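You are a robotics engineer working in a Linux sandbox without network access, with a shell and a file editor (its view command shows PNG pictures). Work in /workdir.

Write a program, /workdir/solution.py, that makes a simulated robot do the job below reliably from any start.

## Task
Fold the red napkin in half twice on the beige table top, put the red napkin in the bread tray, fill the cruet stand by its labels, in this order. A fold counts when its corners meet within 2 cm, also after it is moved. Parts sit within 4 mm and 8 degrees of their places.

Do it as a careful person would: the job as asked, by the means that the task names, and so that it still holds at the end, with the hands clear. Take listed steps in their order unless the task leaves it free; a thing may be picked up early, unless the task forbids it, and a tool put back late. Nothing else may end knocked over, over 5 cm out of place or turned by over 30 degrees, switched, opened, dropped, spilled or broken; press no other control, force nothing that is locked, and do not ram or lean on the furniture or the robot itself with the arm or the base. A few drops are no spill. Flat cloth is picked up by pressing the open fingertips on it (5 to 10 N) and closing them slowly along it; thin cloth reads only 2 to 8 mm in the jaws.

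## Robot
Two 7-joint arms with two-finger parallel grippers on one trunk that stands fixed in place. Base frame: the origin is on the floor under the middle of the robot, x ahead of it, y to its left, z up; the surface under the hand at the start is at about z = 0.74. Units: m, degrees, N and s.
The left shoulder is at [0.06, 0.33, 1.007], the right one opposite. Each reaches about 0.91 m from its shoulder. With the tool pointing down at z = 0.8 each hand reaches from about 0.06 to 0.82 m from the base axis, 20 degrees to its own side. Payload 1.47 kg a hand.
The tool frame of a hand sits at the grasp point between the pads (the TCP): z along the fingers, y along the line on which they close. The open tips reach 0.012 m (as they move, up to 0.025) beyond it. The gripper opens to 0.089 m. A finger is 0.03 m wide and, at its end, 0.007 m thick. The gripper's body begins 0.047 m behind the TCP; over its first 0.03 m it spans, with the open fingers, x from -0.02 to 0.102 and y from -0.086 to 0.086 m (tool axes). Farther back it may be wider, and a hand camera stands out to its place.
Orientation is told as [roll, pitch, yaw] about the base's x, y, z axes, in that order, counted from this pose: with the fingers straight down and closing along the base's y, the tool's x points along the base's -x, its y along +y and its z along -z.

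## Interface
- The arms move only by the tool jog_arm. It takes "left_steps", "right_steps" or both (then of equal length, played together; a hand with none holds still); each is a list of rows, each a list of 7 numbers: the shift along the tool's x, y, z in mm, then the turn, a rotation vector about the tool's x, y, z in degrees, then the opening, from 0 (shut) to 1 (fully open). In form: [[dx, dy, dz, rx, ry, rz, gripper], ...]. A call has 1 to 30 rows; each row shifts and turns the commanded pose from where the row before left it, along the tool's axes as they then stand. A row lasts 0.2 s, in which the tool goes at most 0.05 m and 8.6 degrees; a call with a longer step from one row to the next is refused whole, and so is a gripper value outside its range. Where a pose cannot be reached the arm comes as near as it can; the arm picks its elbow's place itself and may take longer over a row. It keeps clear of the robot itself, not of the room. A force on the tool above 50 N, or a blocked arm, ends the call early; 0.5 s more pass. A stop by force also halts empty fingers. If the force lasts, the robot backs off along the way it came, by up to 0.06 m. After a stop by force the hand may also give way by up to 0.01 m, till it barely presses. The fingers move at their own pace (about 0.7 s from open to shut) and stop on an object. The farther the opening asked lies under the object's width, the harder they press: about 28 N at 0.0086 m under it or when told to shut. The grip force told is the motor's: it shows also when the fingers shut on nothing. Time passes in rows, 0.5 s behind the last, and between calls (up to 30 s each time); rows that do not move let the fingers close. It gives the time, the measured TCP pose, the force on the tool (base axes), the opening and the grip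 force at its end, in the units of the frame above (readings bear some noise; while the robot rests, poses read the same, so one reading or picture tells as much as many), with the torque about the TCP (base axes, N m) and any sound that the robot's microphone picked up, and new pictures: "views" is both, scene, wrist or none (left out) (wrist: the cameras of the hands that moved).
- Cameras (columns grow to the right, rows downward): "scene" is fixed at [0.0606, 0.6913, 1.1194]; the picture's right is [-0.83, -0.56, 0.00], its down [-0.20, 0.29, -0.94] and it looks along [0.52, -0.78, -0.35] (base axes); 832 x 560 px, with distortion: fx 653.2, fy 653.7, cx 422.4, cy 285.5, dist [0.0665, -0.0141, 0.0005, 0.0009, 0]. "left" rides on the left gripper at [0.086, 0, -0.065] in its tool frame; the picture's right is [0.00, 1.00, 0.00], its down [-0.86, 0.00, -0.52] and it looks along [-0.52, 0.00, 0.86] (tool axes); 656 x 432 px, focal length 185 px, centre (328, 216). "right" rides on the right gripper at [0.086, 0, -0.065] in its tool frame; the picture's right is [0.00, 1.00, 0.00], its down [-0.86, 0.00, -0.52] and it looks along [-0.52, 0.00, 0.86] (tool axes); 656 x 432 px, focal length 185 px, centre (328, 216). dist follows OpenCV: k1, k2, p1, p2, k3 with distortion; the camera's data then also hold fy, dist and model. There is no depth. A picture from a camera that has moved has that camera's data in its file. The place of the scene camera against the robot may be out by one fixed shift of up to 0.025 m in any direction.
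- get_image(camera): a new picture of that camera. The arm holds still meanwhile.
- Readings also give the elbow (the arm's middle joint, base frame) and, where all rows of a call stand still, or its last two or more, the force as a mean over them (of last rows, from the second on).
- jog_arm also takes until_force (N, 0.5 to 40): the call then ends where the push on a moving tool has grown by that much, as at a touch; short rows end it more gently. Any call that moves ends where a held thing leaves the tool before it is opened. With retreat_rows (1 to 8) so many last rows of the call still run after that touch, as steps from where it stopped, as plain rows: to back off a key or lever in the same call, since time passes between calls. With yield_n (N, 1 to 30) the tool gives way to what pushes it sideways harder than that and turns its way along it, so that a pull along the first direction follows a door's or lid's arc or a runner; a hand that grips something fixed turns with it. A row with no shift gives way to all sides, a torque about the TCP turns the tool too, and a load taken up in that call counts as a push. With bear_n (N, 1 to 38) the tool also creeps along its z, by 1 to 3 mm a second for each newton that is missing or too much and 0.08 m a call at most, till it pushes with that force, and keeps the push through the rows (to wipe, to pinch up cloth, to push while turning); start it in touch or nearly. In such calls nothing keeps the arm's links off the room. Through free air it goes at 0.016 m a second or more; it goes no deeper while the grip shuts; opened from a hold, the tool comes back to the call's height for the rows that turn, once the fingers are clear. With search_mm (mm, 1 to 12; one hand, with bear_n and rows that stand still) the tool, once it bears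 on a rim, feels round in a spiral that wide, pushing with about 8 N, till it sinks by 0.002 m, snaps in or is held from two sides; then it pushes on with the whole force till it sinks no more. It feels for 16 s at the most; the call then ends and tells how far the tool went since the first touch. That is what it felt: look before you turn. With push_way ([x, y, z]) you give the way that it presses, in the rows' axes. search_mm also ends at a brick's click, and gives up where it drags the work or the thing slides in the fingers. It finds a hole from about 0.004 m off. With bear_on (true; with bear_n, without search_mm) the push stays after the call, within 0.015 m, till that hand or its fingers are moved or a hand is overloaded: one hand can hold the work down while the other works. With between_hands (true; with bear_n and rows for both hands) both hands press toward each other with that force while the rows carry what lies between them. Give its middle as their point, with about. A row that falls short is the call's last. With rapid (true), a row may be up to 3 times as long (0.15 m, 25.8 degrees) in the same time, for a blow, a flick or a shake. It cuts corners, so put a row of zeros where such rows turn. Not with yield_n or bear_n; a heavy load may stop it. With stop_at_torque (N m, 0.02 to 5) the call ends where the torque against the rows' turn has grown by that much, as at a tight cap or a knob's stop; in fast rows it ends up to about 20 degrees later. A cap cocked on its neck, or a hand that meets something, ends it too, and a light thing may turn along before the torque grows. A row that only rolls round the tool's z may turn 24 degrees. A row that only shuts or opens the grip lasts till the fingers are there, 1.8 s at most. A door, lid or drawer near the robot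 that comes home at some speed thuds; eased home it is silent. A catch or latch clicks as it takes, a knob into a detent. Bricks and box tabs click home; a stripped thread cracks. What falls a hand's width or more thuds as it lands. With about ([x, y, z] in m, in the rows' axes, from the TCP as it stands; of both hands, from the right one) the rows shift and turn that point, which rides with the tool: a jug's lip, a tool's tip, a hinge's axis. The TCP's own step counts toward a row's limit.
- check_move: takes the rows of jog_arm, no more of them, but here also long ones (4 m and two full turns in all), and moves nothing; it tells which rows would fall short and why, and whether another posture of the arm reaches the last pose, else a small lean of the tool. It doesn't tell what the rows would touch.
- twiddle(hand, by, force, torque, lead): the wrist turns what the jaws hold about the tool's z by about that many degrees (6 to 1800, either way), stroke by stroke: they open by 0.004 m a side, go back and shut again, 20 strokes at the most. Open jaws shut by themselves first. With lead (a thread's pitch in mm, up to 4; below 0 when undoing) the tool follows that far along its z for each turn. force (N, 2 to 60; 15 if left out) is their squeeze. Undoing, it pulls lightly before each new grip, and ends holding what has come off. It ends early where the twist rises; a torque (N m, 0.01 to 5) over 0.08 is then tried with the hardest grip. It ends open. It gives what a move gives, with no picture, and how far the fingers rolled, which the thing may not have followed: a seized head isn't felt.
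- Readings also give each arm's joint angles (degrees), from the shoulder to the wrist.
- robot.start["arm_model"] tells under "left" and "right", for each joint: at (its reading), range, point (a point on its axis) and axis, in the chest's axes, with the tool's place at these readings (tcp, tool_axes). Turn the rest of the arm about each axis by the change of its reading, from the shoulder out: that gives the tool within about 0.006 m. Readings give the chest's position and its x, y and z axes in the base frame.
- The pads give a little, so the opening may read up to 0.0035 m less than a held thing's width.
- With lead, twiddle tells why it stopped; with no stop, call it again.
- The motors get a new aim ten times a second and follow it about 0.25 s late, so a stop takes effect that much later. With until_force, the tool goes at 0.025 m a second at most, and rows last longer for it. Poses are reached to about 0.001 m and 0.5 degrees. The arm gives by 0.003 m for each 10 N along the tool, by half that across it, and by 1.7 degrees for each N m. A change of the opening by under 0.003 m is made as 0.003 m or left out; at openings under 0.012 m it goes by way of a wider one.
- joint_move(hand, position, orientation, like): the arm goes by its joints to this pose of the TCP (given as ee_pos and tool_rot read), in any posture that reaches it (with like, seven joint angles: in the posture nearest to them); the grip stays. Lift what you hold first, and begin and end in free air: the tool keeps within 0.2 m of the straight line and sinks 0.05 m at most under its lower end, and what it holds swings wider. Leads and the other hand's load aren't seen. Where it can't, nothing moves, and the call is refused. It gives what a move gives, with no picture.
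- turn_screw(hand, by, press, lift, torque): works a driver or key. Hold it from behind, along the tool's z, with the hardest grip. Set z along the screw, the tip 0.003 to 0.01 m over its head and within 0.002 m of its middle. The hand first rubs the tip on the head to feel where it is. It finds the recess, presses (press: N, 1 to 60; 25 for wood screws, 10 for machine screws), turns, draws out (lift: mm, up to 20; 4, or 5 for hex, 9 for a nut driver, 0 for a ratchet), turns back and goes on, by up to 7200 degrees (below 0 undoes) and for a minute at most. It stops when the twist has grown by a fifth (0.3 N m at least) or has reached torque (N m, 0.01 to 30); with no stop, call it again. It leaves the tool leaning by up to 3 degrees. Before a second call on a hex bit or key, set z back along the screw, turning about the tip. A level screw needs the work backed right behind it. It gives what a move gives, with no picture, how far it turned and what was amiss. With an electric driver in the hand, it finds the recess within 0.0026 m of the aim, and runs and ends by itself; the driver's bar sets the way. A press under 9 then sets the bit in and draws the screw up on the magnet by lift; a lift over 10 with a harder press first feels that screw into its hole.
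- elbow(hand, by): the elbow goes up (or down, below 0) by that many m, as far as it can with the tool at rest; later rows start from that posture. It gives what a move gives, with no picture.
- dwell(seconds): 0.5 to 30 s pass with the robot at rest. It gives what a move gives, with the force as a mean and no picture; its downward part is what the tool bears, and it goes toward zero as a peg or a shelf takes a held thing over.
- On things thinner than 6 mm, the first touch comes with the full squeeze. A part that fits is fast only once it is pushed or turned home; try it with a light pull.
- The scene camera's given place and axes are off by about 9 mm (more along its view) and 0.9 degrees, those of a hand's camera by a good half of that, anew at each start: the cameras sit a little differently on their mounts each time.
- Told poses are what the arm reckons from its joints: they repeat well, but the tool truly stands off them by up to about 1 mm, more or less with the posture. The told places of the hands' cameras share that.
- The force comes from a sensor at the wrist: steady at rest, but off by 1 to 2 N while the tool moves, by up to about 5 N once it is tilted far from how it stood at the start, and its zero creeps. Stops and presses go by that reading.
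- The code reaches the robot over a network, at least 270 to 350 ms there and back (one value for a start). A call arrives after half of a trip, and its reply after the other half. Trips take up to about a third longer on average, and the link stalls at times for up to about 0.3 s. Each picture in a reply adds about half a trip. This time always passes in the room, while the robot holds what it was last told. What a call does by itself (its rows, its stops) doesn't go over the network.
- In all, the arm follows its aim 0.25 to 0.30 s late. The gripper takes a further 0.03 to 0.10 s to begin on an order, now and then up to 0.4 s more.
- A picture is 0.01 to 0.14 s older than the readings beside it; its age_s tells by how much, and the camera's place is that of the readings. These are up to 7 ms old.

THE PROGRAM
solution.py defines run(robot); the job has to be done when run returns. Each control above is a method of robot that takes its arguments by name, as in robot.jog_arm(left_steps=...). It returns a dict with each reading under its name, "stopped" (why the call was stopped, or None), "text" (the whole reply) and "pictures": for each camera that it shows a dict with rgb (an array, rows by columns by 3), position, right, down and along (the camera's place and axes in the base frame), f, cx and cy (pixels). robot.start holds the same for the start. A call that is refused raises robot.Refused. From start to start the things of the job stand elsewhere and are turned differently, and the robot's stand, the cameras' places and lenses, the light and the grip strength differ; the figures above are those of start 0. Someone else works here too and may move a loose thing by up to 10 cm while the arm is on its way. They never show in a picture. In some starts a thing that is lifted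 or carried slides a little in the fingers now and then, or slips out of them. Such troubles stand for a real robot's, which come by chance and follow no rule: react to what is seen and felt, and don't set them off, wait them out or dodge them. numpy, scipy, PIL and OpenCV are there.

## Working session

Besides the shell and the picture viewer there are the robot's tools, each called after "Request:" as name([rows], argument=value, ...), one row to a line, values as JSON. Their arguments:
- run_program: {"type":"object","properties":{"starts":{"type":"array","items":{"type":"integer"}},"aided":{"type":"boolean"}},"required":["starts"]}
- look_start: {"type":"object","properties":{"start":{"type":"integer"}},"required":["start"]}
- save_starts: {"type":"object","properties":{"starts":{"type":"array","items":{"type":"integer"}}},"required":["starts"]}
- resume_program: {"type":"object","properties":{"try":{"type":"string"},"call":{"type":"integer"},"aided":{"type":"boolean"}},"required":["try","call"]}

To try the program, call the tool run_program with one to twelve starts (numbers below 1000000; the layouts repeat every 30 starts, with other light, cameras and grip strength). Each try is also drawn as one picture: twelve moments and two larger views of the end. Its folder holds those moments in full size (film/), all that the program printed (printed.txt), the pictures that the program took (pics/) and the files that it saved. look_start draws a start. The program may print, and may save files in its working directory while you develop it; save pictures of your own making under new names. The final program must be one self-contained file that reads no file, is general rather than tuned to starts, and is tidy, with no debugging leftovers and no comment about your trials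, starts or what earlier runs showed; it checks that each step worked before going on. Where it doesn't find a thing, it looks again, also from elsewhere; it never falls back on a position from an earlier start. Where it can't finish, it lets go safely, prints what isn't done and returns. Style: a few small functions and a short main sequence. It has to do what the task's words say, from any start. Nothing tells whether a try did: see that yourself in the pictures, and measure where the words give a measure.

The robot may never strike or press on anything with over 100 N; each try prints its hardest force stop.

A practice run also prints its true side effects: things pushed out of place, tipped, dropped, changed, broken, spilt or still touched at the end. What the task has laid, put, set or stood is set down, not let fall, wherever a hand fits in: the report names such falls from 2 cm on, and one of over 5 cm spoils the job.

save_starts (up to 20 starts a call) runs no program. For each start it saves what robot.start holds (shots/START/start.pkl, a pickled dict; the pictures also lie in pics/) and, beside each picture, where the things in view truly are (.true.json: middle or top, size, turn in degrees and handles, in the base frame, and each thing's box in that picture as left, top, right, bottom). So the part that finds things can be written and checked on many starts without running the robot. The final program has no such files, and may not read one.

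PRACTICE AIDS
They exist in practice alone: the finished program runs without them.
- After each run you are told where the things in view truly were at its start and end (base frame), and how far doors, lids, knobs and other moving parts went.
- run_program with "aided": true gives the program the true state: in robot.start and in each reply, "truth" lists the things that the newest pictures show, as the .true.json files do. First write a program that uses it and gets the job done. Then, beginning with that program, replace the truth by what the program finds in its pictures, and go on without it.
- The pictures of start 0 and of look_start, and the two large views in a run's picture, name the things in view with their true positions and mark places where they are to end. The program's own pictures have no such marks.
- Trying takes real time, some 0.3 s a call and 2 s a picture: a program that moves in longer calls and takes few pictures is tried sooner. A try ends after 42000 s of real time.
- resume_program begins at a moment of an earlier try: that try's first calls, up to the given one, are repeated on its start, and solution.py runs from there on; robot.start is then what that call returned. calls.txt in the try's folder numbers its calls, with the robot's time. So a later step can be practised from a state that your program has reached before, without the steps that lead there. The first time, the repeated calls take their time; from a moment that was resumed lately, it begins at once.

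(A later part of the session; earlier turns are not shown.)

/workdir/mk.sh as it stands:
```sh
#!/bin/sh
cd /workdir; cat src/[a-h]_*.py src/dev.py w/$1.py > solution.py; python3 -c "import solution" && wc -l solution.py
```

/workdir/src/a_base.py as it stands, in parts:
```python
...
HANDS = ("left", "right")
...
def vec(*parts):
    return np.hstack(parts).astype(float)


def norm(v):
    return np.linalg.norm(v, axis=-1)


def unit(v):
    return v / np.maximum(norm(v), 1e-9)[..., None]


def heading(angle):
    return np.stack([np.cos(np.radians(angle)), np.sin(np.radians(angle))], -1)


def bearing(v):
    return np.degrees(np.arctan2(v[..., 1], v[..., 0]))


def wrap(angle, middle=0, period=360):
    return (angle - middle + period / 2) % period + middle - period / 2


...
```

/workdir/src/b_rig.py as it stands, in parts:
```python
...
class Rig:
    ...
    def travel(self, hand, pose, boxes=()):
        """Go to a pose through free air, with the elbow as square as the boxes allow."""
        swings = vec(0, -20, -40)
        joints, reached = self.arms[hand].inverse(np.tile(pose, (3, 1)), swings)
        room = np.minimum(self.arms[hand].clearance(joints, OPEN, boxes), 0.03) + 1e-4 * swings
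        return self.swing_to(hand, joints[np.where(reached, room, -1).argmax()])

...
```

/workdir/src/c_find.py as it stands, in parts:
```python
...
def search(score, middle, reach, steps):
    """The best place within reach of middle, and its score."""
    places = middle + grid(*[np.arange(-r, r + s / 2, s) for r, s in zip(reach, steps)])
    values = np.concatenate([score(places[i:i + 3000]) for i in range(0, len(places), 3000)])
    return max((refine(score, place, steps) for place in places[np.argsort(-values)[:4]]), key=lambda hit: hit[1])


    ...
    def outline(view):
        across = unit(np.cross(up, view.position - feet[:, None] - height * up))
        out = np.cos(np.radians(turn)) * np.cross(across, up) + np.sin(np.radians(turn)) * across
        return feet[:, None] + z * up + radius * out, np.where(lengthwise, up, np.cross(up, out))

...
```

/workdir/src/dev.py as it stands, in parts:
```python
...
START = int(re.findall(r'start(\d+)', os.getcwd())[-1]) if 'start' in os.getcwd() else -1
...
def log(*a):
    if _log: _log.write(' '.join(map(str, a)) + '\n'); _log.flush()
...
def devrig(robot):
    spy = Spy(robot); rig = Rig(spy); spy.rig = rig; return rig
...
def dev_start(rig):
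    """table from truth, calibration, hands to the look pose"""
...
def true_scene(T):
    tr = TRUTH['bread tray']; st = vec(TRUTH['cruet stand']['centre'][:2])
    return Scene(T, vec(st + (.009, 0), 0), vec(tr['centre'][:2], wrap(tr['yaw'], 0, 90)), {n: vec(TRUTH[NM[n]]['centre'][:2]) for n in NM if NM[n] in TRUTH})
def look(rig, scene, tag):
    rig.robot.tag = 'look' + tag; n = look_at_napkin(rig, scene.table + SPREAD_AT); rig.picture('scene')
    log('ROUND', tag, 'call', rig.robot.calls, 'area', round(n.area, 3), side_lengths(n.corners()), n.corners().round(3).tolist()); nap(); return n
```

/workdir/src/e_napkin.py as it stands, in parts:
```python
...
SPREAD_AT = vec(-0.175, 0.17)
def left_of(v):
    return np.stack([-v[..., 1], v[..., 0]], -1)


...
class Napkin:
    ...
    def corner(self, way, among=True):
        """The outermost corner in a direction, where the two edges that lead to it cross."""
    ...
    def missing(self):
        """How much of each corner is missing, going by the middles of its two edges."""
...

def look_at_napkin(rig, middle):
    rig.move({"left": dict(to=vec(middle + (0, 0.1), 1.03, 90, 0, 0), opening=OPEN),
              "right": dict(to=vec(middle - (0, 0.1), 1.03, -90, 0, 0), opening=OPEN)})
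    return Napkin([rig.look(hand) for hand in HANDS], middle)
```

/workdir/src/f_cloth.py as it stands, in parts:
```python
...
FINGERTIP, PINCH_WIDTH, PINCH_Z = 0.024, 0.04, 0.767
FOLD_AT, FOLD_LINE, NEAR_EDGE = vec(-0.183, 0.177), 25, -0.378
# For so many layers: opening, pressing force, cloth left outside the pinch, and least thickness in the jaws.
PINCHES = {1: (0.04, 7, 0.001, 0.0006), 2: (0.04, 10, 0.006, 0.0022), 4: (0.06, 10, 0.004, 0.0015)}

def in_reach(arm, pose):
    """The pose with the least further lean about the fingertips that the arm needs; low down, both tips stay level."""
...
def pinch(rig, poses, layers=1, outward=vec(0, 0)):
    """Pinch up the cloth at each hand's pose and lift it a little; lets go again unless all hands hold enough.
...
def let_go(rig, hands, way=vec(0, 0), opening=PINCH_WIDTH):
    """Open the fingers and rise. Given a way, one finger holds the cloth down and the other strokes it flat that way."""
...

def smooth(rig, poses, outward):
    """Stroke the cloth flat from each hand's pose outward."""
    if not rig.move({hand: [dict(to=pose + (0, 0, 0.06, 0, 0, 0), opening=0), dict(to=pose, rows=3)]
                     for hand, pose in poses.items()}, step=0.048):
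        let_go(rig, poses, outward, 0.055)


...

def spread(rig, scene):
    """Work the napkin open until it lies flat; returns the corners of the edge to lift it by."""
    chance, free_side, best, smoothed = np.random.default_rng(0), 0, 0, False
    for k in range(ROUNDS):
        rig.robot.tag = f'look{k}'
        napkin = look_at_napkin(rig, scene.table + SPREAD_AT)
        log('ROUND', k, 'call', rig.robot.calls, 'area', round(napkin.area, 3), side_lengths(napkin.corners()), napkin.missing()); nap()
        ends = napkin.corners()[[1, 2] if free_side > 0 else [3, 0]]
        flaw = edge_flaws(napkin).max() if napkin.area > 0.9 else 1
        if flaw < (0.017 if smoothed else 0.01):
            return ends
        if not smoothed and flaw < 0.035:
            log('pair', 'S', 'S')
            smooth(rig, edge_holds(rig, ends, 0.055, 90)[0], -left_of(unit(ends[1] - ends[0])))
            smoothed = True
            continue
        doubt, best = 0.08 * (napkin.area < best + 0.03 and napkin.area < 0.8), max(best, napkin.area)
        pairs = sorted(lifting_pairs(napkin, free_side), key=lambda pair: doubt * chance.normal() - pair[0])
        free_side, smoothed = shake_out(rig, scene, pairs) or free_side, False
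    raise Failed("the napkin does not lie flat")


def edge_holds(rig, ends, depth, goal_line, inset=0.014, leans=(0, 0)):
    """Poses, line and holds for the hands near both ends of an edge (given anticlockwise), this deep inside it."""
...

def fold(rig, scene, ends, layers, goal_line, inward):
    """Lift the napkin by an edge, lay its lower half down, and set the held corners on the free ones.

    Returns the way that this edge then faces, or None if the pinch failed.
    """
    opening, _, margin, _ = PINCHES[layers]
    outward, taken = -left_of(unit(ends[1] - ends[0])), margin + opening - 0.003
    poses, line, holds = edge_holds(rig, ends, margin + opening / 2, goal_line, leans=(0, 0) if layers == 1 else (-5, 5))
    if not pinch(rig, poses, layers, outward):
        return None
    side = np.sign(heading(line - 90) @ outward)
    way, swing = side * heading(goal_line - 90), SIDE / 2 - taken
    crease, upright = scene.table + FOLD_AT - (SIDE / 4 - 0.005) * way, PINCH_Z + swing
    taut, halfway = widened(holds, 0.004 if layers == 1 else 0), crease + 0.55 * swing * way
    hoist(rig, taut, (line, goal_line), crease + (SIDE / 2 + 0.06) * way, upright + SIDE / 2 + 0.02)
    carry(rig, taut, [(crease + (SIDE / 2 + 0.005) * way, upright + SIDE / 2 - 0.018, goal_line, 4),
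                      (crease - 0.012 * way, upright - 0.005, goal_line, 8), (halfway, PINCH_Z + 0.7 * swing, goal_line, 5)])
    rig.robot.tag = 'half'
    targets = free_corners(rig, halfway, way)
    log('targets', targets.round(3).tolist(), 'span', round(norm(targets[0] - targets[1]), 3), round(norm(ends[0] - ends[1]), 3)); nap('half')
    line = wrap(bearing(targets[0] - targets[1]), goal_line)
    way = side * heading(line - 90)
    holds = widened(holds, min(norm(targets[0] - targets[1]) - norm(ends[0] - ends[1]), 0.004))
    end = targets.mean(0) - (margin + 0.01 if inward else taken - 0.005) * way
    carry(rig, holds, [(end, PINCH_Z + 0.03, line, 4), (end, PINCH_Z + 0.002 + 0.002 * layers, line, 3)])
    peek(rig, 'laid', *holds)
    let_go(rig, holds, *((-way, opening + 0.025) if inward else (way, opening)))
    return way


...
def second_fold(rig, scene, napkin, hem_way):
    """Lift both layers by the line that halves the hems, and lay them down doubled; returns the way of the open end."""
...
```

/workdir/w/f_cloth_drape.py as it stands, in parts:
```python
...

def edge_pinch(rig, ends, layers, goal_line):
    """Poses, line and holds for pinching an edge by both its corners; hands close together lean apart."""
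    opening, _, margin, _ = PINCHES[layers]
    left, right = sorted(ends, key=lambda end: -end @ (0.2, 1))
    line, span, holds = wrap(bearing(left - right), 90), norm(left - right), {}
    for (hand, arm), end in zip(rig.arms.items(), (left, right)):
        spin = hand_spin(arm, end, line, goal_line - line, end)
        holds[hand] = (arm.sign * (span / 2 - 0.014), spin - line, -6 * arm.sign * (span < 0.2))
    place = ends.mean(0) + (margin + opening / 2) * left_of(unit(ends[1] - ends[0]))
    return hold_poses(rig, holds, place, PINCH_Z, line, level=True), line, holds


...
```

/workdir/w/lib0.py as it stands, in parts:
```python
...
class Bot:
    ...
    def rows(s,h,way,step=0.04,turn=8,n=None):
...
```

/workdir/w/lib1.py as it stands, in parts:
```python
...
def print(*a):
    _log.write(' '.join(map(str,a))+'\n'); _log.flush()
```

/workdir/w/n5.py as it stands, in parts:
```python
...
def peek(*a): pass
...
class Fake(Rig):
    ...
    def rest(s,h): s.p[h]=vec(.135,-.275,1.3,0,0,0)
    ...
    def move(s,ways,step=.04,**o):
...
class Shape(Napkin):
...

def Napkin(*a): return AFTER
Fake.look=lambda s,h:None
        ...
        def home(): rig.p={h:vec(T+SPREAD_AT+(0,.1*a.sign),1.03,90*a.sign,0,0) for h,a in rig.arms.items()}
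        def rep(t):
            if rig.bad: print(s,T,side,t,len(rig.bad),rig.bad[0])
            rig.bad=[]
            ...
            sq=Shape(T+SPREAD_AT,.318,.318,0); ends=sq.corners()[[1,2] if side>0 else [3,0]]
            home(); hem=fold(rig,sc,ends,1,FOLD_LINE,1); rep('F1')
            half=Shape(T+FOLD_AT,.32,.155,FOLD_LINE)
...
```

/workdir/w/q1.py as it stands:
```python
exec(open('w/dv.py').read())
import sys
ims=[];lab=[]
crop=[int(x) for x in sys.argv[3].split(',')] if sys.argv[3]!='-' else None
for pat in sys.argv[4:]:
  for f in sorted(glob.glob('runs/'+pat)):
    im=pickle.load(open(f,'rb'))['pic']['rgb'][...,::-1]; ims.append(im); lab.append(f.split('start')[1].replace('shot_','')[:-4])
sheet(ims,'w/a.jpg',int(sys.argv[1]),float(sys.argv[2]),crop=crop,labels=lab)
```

View /workdir/w/a.jpg

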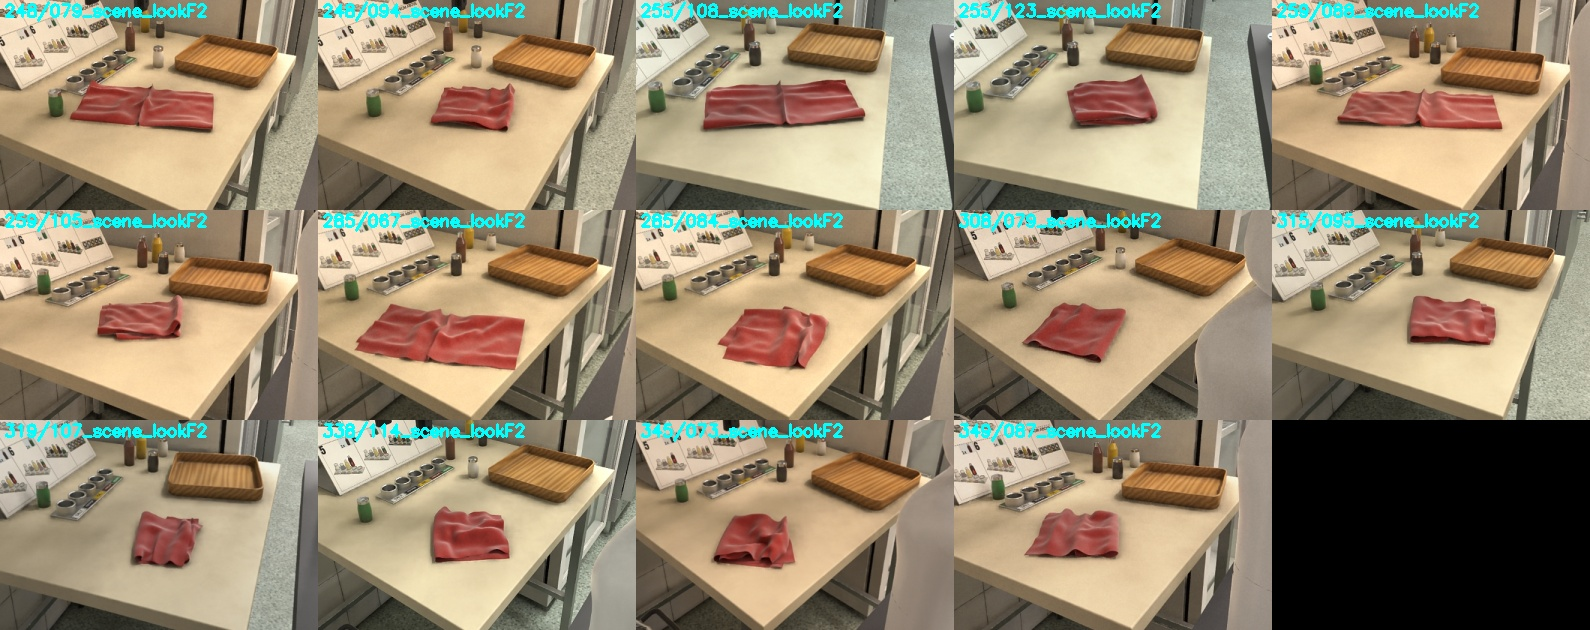

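```bash
cd /workdir; cat > w/r4.py <<'E'
import re,glob,sys,numpy as np
num=lambda s:[float(x) for x in re.findall(r'-?\d+\.?\d*(?:e-?\d+)?',s)]
for pat in sys.argv[1:]:
  for run in sorted(glob.glob('/workdir/runs/'+pat)):
    P={};rows=[];on=False
    for l in open(run+'/log.txt'):
        m=re.search(r' (\w+) (left|right) \[([^\]]*)\]',l)
        if m: P[m[2]]=np.array(num(m[3]))
        if l.startswith('ROUND F1'): on=True
        if l.startswith('targets') and on: rows=[];break
        if 'NAP' in l and on:
            c=np.array(num(l[l.index('[['):l.index(']]')])).reshape(4,3); tag=l.split()[1]; tag='look' if tag[0]=='[' else tag
            rows.append((tag,c,dict(P)))
            if tag=='look' and len(rows)>2 and rows[-2][0]=='laid': break
    k=[i for i,r in enumerate(rows) if r[0]=='hang']
    if not k: continue
    k=k[0]; c0=rows[k-2][1]; H=rows[k-1][2]; u=H['left'][:2]-H['right'][:2]; u/=np.linalg.norm(u); a=np.array([u[1],-u[0]])
    hem=min(H,key=lambda h:np.linalg.norm(H[h][:2]-c0[:,:2].mean(0))); u*=1 if hem=='left' else -1
    o=np.argsort(c0[:,:2]@a); o=np.r_[o[:2][np.argsort(c0[o[:2],2])],o[2:][np.argsort(c0[o[2:],2])]]
    print(run[-12:],'hem',hem,'  order: near lo, near hi, far lo, far hi  (along, out, z)')
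    for tag,c,Q in rows[k-2:k+3]:
        h=(H if tag=='look' and c is c0 else rows[k+1][2] if tag=='look' else Q)[hem]
        print('   %-7s'%tag,' '.join('(%4.0f %3.0f z%3.0f)'%(1e3*(c[i,:2]-h[:2])@a,1e3*(c[i,:2]-h[:2])@u,1e3*(c[i,2]-.74)) for i in o),'hz',round(1e3*(h[2]-.765)))
E
python3 w/r4.py '027*' '018*' '026_start158'; python3 w/q1.py 4 0.9 200,60,700,480 '027_start2[458]*/shot_09*scene_hang.pkl' '027_start255/shot_11*scene_hang.pkl' '027_start285/shot_07*scene_hang.pkl' '027_start248/shot_08*scene_hang.pkl'
```

```text
027_start248 hem right   order: near lo, near hi, far lo, far hi  (along, out, z)
   look    (-152  31 z  1) (-152  33 z  1) ( 147   4 z  8) ( 155  16 z 15) hz 14
   pinched (-142  21 z  1) (-137  25 z  1) ( 134   5 z  5) ( 149   8 z 14) hz 14
   hang    (  -8  11 z  5) (  -5  26 z 21) (  20  15 z 26) (  11  14 z  1) hz 159
   laid    ( 140  13 z  1) ( 108  37 z  2) ( 132  18 z  8) ( 152  15 z  3) hz 7
   look    ( 143  13 z  1) ( 111  38 z  2) ( 136  16 z  7) ( 155  16 z  3) hz 7
027_start255 hem right   order: near lo, near hi, far lo, far hi  (along, out, z)
   look    (-137  -6 z  1) (-159  18 z 10) ( 147  23 z  1) ( 160  12 z  1) hz 13
   pinched (-119  -8 z  1) (-146  12 z 10) ( 133  23 z  1) ( 150   8 z  1) hz 13
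   hang    ( -11  -0 z 34) ( -17   2 z  7) (   6  23 z 27) (   5   5 z  7) hz 159
   laid    ( 102   3 z  3) ( 146   3 z  1) ( 136  22 z  1) ( 153   3 z  1) hz 5
   look    ( 103   4 z  4) ( 148   5 z  1) ( 138  23 z  1) ( 155   4 z  1) hz 5
027_start259 hem right   order: near lo, near hi, far lo, far hi  (along, out, z)
   look    (-156  24 z  2) (-156  13 z  4) ( 164  13 z  1) ( 157  13 z  3) hz 16
   pinched (-148  18 z  2) (-139  11 z  5) ( 152  10 z  1) ( 138  15 z  2) hz 16
   hang    ( -22   6 z  5) ( -16   5 z 18) (   3  12 z  3) (  13  13 z 19) hz 157
   laid    ( 140 -12 z  1) ( 114  -1 z  1) ( 155  -1 z  1) ( 141   7 z  1) hz 7
   look    ( 143 -10 z  1) ( 117   0 z  1) ( 157   0 z  1) ( 144   8 z  1) hz 7
027_start285 hem left   order: near lo, near hi, far lo, far hi  (along, out, z)
   look    (-149  10 z  1) (-150  10 z  2) ( 150  22 z  1) ( 161  -2 z  1) hz 16
   pinched (-132  10 z  1) (-132  11 z  2) ( 132  29 z  1) ( 158  -5 z  1) hz 16
   hang    ( -12  -4 z 19) ( -10   9 z 22) (   3  17 z 21) (  19 -15 z  1) hz 158
   laid    ( 120 -19 z  1) ( 109   2 z  1) ( 135  31 z  1) ( 167  -8 z  1) hz 7
   look    ( 120 -25 z  1) ( 111  -3 z  1) ( 141  28 z  1) ( 168 -11 z  1) hz 7
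018_start109 hem right   order: near lo, near hi, far lo, far hi  (along, out, z)
   look    (-175  18 z  1) (-157  14 z  1) ( 160  20 z 11) ( 166   1 z 15) hz 15
   pinched (-151   7 z  1) (-133   4 z  1) ( 137  15 z 10) ( 145  -1 z 15) hz 15
   hang    ( -17  -0 z 10) (  -2 -35 z  4) (   8  11 z 25) (  23 -27 z  1) hz 164
   laid    ( 125   4 z  1) ( 145 -41 z  1) ( 143   1 z  1) ( 166 -49 z 15) hz 5
   look    ( 125   4 z  1) ( 146 -40 z  1) ( 143   3 z  1) ( 169 -45 z 15) hz 5
/018_start79 hem right   order: near lo, near hi, far lo, far hi  (along, out, z)
   look    (-172  25 z  1) (-158  22 z  2) ( 166  15 z  5) ( 158  23 z  8) hz 16
   pinched (-151  22 z  1) (-142  21 z  1) ( 151   9 z  5) ( 143  15 z  7) hz 16
   hang    (  -7  23 z 14) (  -8  13 z  4) (   9   7 z  4) (   9  10 z 13) hz 164
   laid    ( 136  29 z  4) ( 150  17 z  2) ( 151  13 z  8) ( 146  13 z  8) hz 9
   look    ( 135  28 z  4) ( 150  17 z  2) ( 151  13 z  8) ( 145  12 z  8) hz 9
/018_start98 hem left   order: near lo, near hi, far lo, far hi  (along, out, z)
   look    (-173   9 z  1) (-161  -1 z 10) ( 150  -0 z  1) ( 155  29 z  1) hz 17
   pinched (-139  13 z  1) (-124   3 z 10) ( 133 -14 z  1) ( 125  27 z  1) hz 17
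   hang    (  -2   7 z 11) ( -17  -4 z 31) (  10 -31 z 12) (   4  25 z 35) hz 164
   laid    ( 145   8 z  1) ( 121   5 z  1) ( 147 -29 z  4) ( 127  25 z  1) hz 5
   look    ( 146   9 z  1) ( 121   6 z  1) ( 149 -28 z  4) ( 131  24 z  1) hz 5
026_start158 hem left   order: near lo, near hi, far lo, far hi  (along, out, z)
   look    (-135  28 z-46) (-153  -4 z -4) ( 168   1 z  1) ( 157 -26 z  2) hz 17
   pinched (-132  47 z-10) (-129  -0 z  4) ( 139   4 z  1) ( 133 -26 z  2) hz 17
   hang    ( -14  57 z 36) ( -15  10 z 37) (   3   5 z 29) (  15 -41 z 31) hz 168
   laid    ( 126  50 z  1) ( 112   1 z  1) ( 137  -3 z  1) ( 137 -51 z  1) hz 9
   look    ( 124  51 z  1) ( 111   1 z  1) ( 138  -2 z  1) ( 146 -49 z  1) hz 9
```

View /workdir/w/a.jpg

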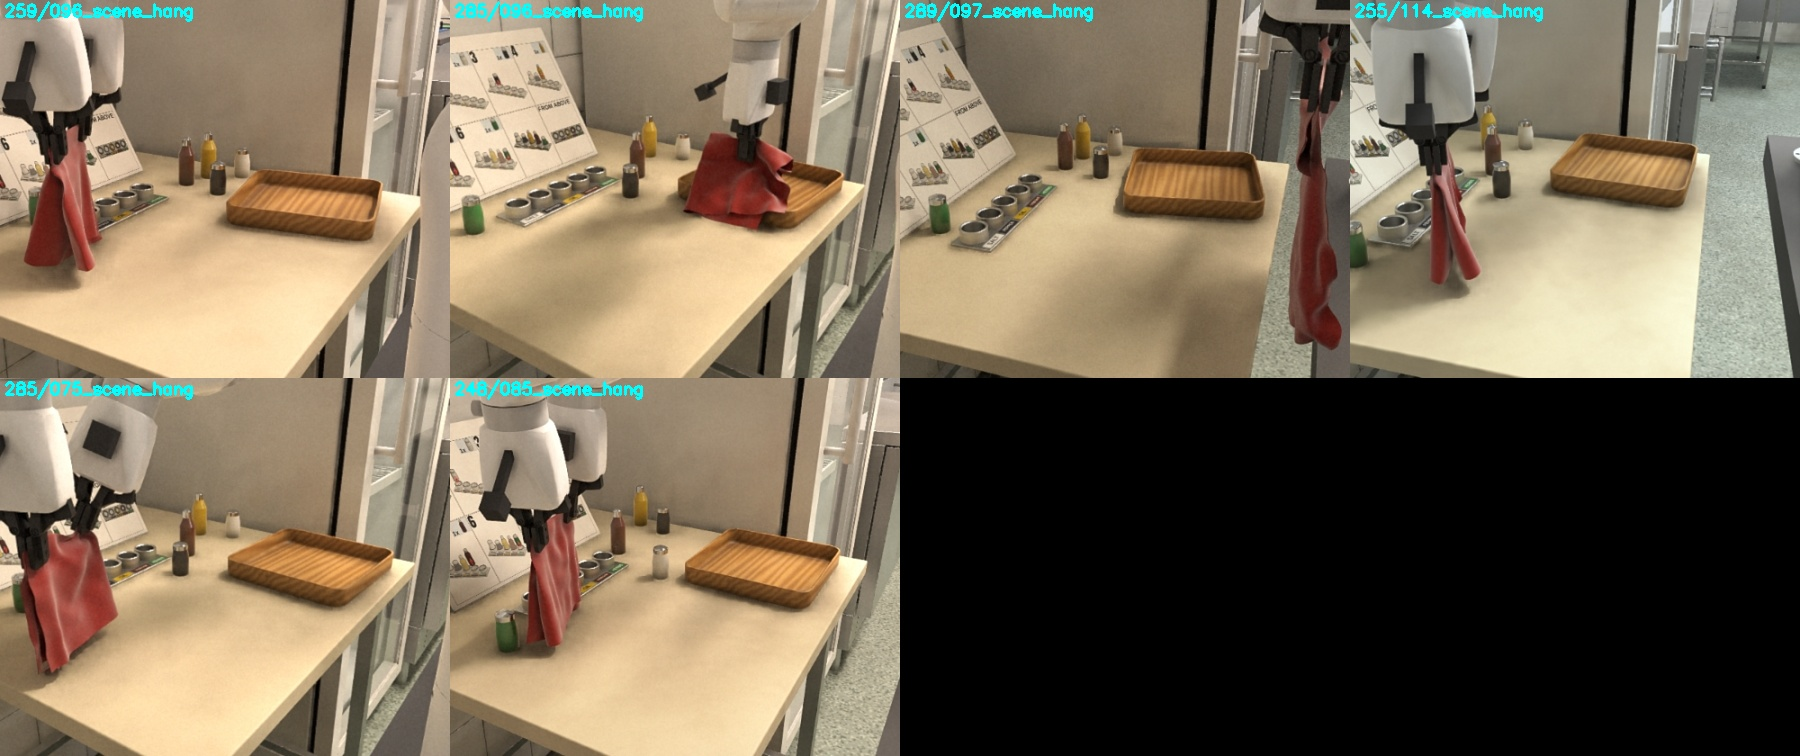

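```bash
cd /workdir; for s in 255 259 285; do grep -A6 'ROUND F1' runs/027_start$s/log.txt | grep NAP | head -2 | cut -c1-135; done; grep -h PROBE runs/027_start{248,259,315}/log.txt | awk '{printf "%s ", $4} NR%7==0{print ""}'; cat w/n2.py; python3 w/n2.py '027_start2[78][89]' 7 'look[0-9]*' 0.5
```

```text
  NAP  [[0.371, 0.036, 0.75], [0.381, 0.066, 0.742], [0.677, 0.164, 0.742], [0.676, 0.163, 0.741]] top 0.758 mm [  2  33 311 312 331 33
  NAP pinched [[0.382, 0.041, 0.75], [0.393, 0.072, 0.741], [0.661, 0.153, 0.741], [0.668, 0.167, 0.741]] top 0.77 mm [ 16  34 280 291 
  NAP  [[0.333, -0.088, 0.743], [0.626, 0.068, 0.741], [0.625, 0.072, 0.743], [0.326, -0.077, 0.744]] top 0.753 mm [  5  13 332 333 333
  NAP pinched [[0.349, -0.08, 0.742], [0.618, 0.069, 0.741], [0.611, 0.065, 0.743], [0.343, -0.07, 0.744]] top 0.774 mm [  8  12 299 30
  NAP  [[0.566, 0.401, 0.741], [0.572, 0.391, 0.741], [0.264, 0.271, 0.74], [0.265, 0.271, 0.742]] top 0.761 mm [  2  12 328 329 330 33
  NAP pinched [[0.551, 0.396, 0.741], [0.57, 0.377, 0.741], [0.281, 0.28, 0.741], [0.281, 0.28, 0.742]] top 0.774 mm [  1  27 294 294 3
744.5] 745.3] 744.4] 758.3] 768.7] 744.2] 752.1] 
744.4] 744.7] 744.4] 744.0] 743.9] 743.9] 745.0] 
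750.1] 748.8] 750.0] 748.4] 747.6] 747.5] 746.0] 
exec(open('w/n1.py').read().split("if __name__")[0])
import sys
ims=[];lab=[];cols=int(sys.argv[2]); pat=sys.argv[3] if len(sys.argv)>3 else 'look*'; sc=float(sys.argv[4]) if len(sys.argv)>4 else .75
for run in runs(sys.argv[1]):
    s=int(run.split('start')[-1]); L=sorted(glob.glob(f'{run}/shot_*_left_{pat}.pkl')); R=sorted(glob.glob(f'{run}/shot_*_right_{pat}.pkl')); k=0
    for a,b in zip(L,R):
        V=[view_of(a),view_of(b)]; tr=V[1].truth; mid=load(f'w/state_{s}.pkl')[0]+SPREAD_AT
        try: n=Napkin(V,mid)
        except Failed: continue
        im,px=drawn(n,V,mid,np.array(tr['red napkin']['own_corners']) if 'red napkin' in tr else None)
        ims.append(im[30:470,30:470]); lab.append(f'{s} {V[1].name.split("_",1)[1].replace("right_","")} {n.area:.2f}'); k+=1
    while k%cols: ims.append(np.zeros((9,9,3),np.uint8)); lab.append(''); k+=1
sheet(ims,'w/a.jpg',cols,sc,labels=lab)
```

View /workdir/w/a.jpg

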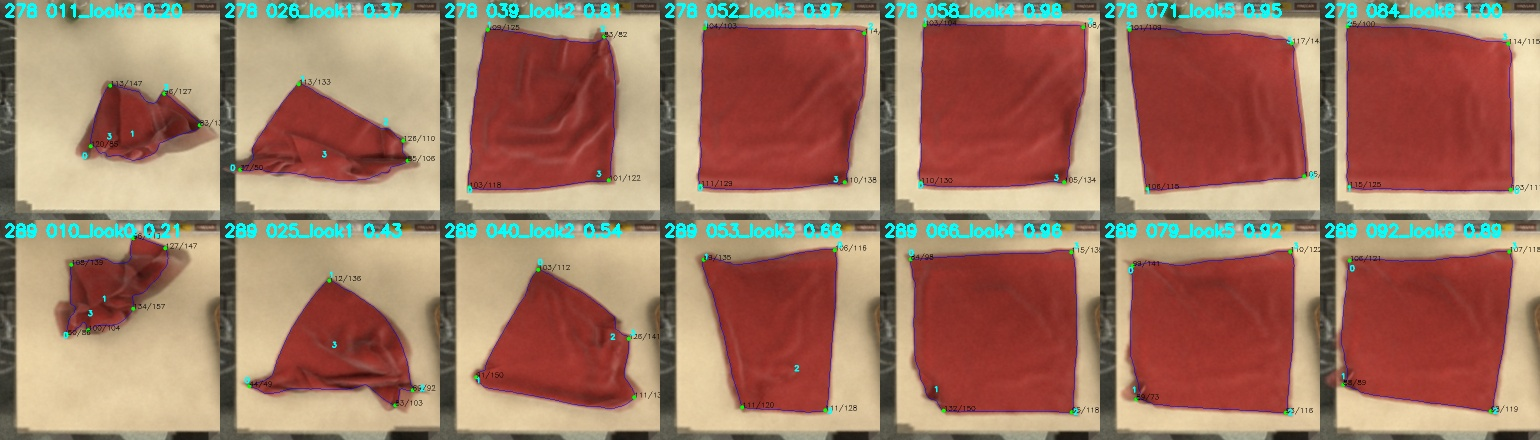

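```bash
cd /workdir; cp src/f_cloth.py w/f_cloth_027.py; python3 - <<'E'
s=open('src/f_cloth.py').read()
s=s.replace("2: (0.04, 10, 0.006, 0.0022), 4: (0.06, 10, 0.004, 0.0015)","2: (0.04, 10, 0.004, 0.0012), 4: (0.04, 10, 0.004, 0.0012)")
s=s.replace("(margin + 0.01 if inward else taken - 0.005) * way","(taken - 0.011) * way").replace("let_go(rig, holds, *((-way, opening + 0.025) if inward else (way, opening)))","let_go(rig, holds, way, opening)").replace("goal_line, inward):","goal_line):")
s=s.replace("def smooth(rig, poses, outward):","def smooth(rig, poses, outward, length=0.055):").replace("let_go(rig, poses, outward, 0.055)","let_go(rig, poses, outward, length)")
s=s.replace('''        if not smoothed and flaw < 0.035:
            log('pair', 'S', 'S')
            smooth(rig, edge_holds(rig, ends, 0.055, 90)[0], -left_of(unit(ends[1] - ends[0])))
''','''        if not smoothed and flaw < 0.1:
            log('pair', 'S', 'S', napkin.shortfalls())
            for index in np.flatnonzero(napkin.shortfalls() > 0.008):
                stroke_corner(rig, scene, napkin, index)
''')
s=s.replace('''def spread(rig, scene):''','''def stroke_corner(rig, scene, napkin, index):
    """Stroke a corner flat from the inside, which also opens it if it is turned over."""
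    out = unit(napkin.corners()[index] - napkin.corners()[index - 2])
    start = napkin.corners()[index] - 0.06 * out
    hand = "left" if start[1] > scene.table[1] + 0.15 else "right"
    arm = rig.arms[hand]
    pose = in_reach(arm, vec(start, PINCH_Z, wrap(bearing(out) + 90, rig.pose(hand)[3] - 15 * arm.sign, 180), 0, 0))
    other = HANDS[hand == "left"]
    rig.move({other: dict(to=vec(scene.table + SPREAD_AT - (0, 0.2 * arm.sign), 1.0))})
    smooth(rig, {hand: pose}, out, 0.08)


def spread(rig, scene):''')
open('src/f_cloth.py','w').write(s)
s=open('src/e_napkin.py').read()
s=s.replace('''

def look_at_napkin''','''
    def shortfalls(self):
        """How much each corner lacks: what is missing there, and what its edges are too short if it is the blunter end."""
        corners = self.corners()
        reach = norm(corners - self.outline.mean(0))
        lack = np.maximum(0.312 - norm(np.roll(corners, -1, 0) - corners), 0)
        return self.missing() + np.maximum(lack * (reach < np.roll(reach, -1)), np.roll(lack, 1) * (reach < np.roll(reach, 1)))


def look_at_napkin''')
open('src/e_napkin.py','w').write(s)
open('w/x2.py','w').write('''ROUNDS = 9
def direct(rig,sc,n,hem,k):
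    a=heading(wrap(bearing(hem)+90,0,180)); Ah,Ac,Bh,Bc=[n.corner(s*a+t*hem) for s in (1,-1) for t in (1,-1)]
    f=-a; hh,ch=HANDS if hem[1]>0 else HANDS[::-1]
    uA,uB=unit(Ac-Ah),unit(Bc-Bh); fA,fB=[left_of(u)*np.sign(left_of(u)@f) for u in (uA,uB)]; wA=norm(Ac-Ah)
    log('DIRECT',hh,Ah,Ac,Bh,Bc,f)
    def sp(h,ang,near): return wrap(ang,near,180)
    def pair(h,du,dv,dv2,htype,lean):
        sign=rig.arms[h].sign
        s0=sp(h,bearing(fA),0) if htype else sp(h,bearing(uA),90*sign)
        turn=wrap(bearing(uB)-bearing(uA))
        return (in_reach(rig.arms[h],vec(Ah+du*uA+dv*fA,PINCH_Z,s0,lean*uA)), vec(Bh+du*uB-dv2*fB,PINCH_Z+.008,s0+turn,lean*uB))
    if k==1: P={hh:pair(hh,.014,.024,.038,0,4),ch:pair(ch,wA-.014,.024,.038,0,-4)}
    if k==2: P={hh:pair(hh,.024,-.003,0,1,0),ch:pair(ch,wA-.012,.024,.036,0,-12)}
    if k==3: P={'left':pair('left',wA/2,-.003,-.003,1,0)}; rig.rest('right')
    if not pinch(rig,{h:p[0] for h,p in P.items()},2,-fA if k==1 else vec(0,0)): return None
    def arc(h):
        s,e=rig.pose(h),P[h][1].copy(); s[3:]=P[h][0][3:]; R=norm(e[:2]-s[:2])/2; out=[]
        for t in (30,60,90,120,150,168):
            p=s+(1-np.cos(np.radians(t)))/2*(e-s); p[2]=PINCH_Z+.012+.75*R*np.sin(np.radians(t)); out.append(dict(to=in_reach(rig.arms[h],p),rows=2))
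        return out+[dict(to=in_reach(rig.arms[h],e),rows=3)]
    rig.move({h:arc(h) for h in P},step=.03); peek(rig,'laid','scene',*P)
    rig.move({h:dict(opening=.04,rows=3) for h in P}); rig.move({h:dict(by=(0,0,.05),rows=3) for h in P}); peek(rig,'free','scene',*P)
    if k==1: smooth(rig,{h:in_reach(rig.arms[h],p[1]-vec(.03*fB,.004,0,0,0)) for h,p in P.items()},fB,.085)
    if k==2:
        rig.move({ch:dict(by=vec(.12*uB,.1))}); smooth(rig,{hh:in_reach(rig.arms[hh],P[hh][1]+vec(.035*uB-.02*fB,-.004,0,0,0))},-uB,.06)
    if k==3:
        p=P['left'][1]-vec(.022*fB,.004,0,0,0); rig.move({'left':[dict(to=p+(0,0,.04,0,0,0),opening=.035),dict(to=p,rows=3)]})
        rig.move({'left':[dict(rows=5),dict(opening=.08,by=(0,0,-.007),rows=8)]},bear_n=7); rig.move({'left':dict(by=(0,0,.07))})
        rig.travel('right',vec(sc.table+SPREAD_AT-(0,.1),1.03,-90,0,0)) if not rig.move({'left':dict(to=vec(sc.table+SPREAD_AT+(0,.1),1.03))}) else 0
    peek(rig,'stroked','scene',*P)
    return fB
def cloth(rig,sc,ends):
    k=(0,1,2,3,1,1)[START//30%6]; log('VAR',k)
    for _ in range(2):
        hem=fold(rig,sc,ends,1,FOLD_LINE); n=look(rig,sc,'F1')
        if hem is not None: break
        ends=spread(rig,sc)
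    if n.area>.62: return
    op=direct(rig,sc,n,hem,k) if k else second_fold(rig,sc,n,hem); n=look(rig,sc,'F2')
def run(robot):
    rig=devrig(robot); spy=rig.robot
    try:
        T=dev_start(rig); sc=true_scene(T)
        cloth(rig,sc,spread(rig,sc))
    except Exception: log(traceback.format_exc())
''')
s=open('w/n5.py').read()
a=s.index("            home(); hem=fold("); b=s.index("        except",a)
s=s[:a]+'''            for i in range(4): home(); stroke_corner(rig,sc,sq,i); rep('corner%d'%i)
            sq.shortfalls()
            home(); hem=fold(rig,sc,ends,1,FOLD_LINE); rep('F1')
            half=Shape(T+FOLD_AT,.32,.155,FOLD_LINE)
            for k in (1,2,3): home(); direct(rig,sc,half,hem,k); rep('X%d'%k)
'''+s[b:]
s=s.replace("def Napkin(*a)","exec(open('w/x2.py').read())\nFake.travel=lambda s,h,p:None\ndef Napkin(*a)")
open('w/n5.py','w').write(s)
E
python3 w/n5.py 2>&1 | cut -c1-200; ./mk.sh x2
```

```text
8 [ 0.66 -0.05] 1 X2 1 ('right', [0.64, 0.15, 0.85, 25.0, 7.25, 3.38], False, 0.145)
15 [0.66 0.05] 1 X1 1 ('right', [0.62, 0.22, 0.85, -65.0, 9.01, 14.13], False, 0.112)
15 [0.66 0.05] -1 X1 1 ('right', [0.62, 0.22, 0.85, -65.0, 9.01, 14.13], False, 0.112)
19 [ 0.61 -0.05] 1 X2 2 ('right', [0.6, 0.15, 0.85, 25.0, 0.0, 0.0], False, 0.128)
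1086 solution.py
```

```bash
cd /workdir; ls; ls runs | tail -5; wc -l src/*.py w/x2.py; cat mk.sh
```

```text
mk.sh
pics
runs
shots
solution.py
src
start0
w
027_start315
027_start319
027_start338
027_start345
027_start349
  145 src/a_base.py
  180 src/b_rig.py
  117 src/c_find.py
   57 src/d_cruets.py
   73 src/dev.py
   95 src/e_napkin.py
  373 src/f_cloth.py
   46 w/x2.py
 1086 total
#!/bin/sh
cd /workdir; cat src/[a-h]_*.py src/dev.py w/$1.py > solution.py; python3 -c "import solution" && wc -l solution.py
```

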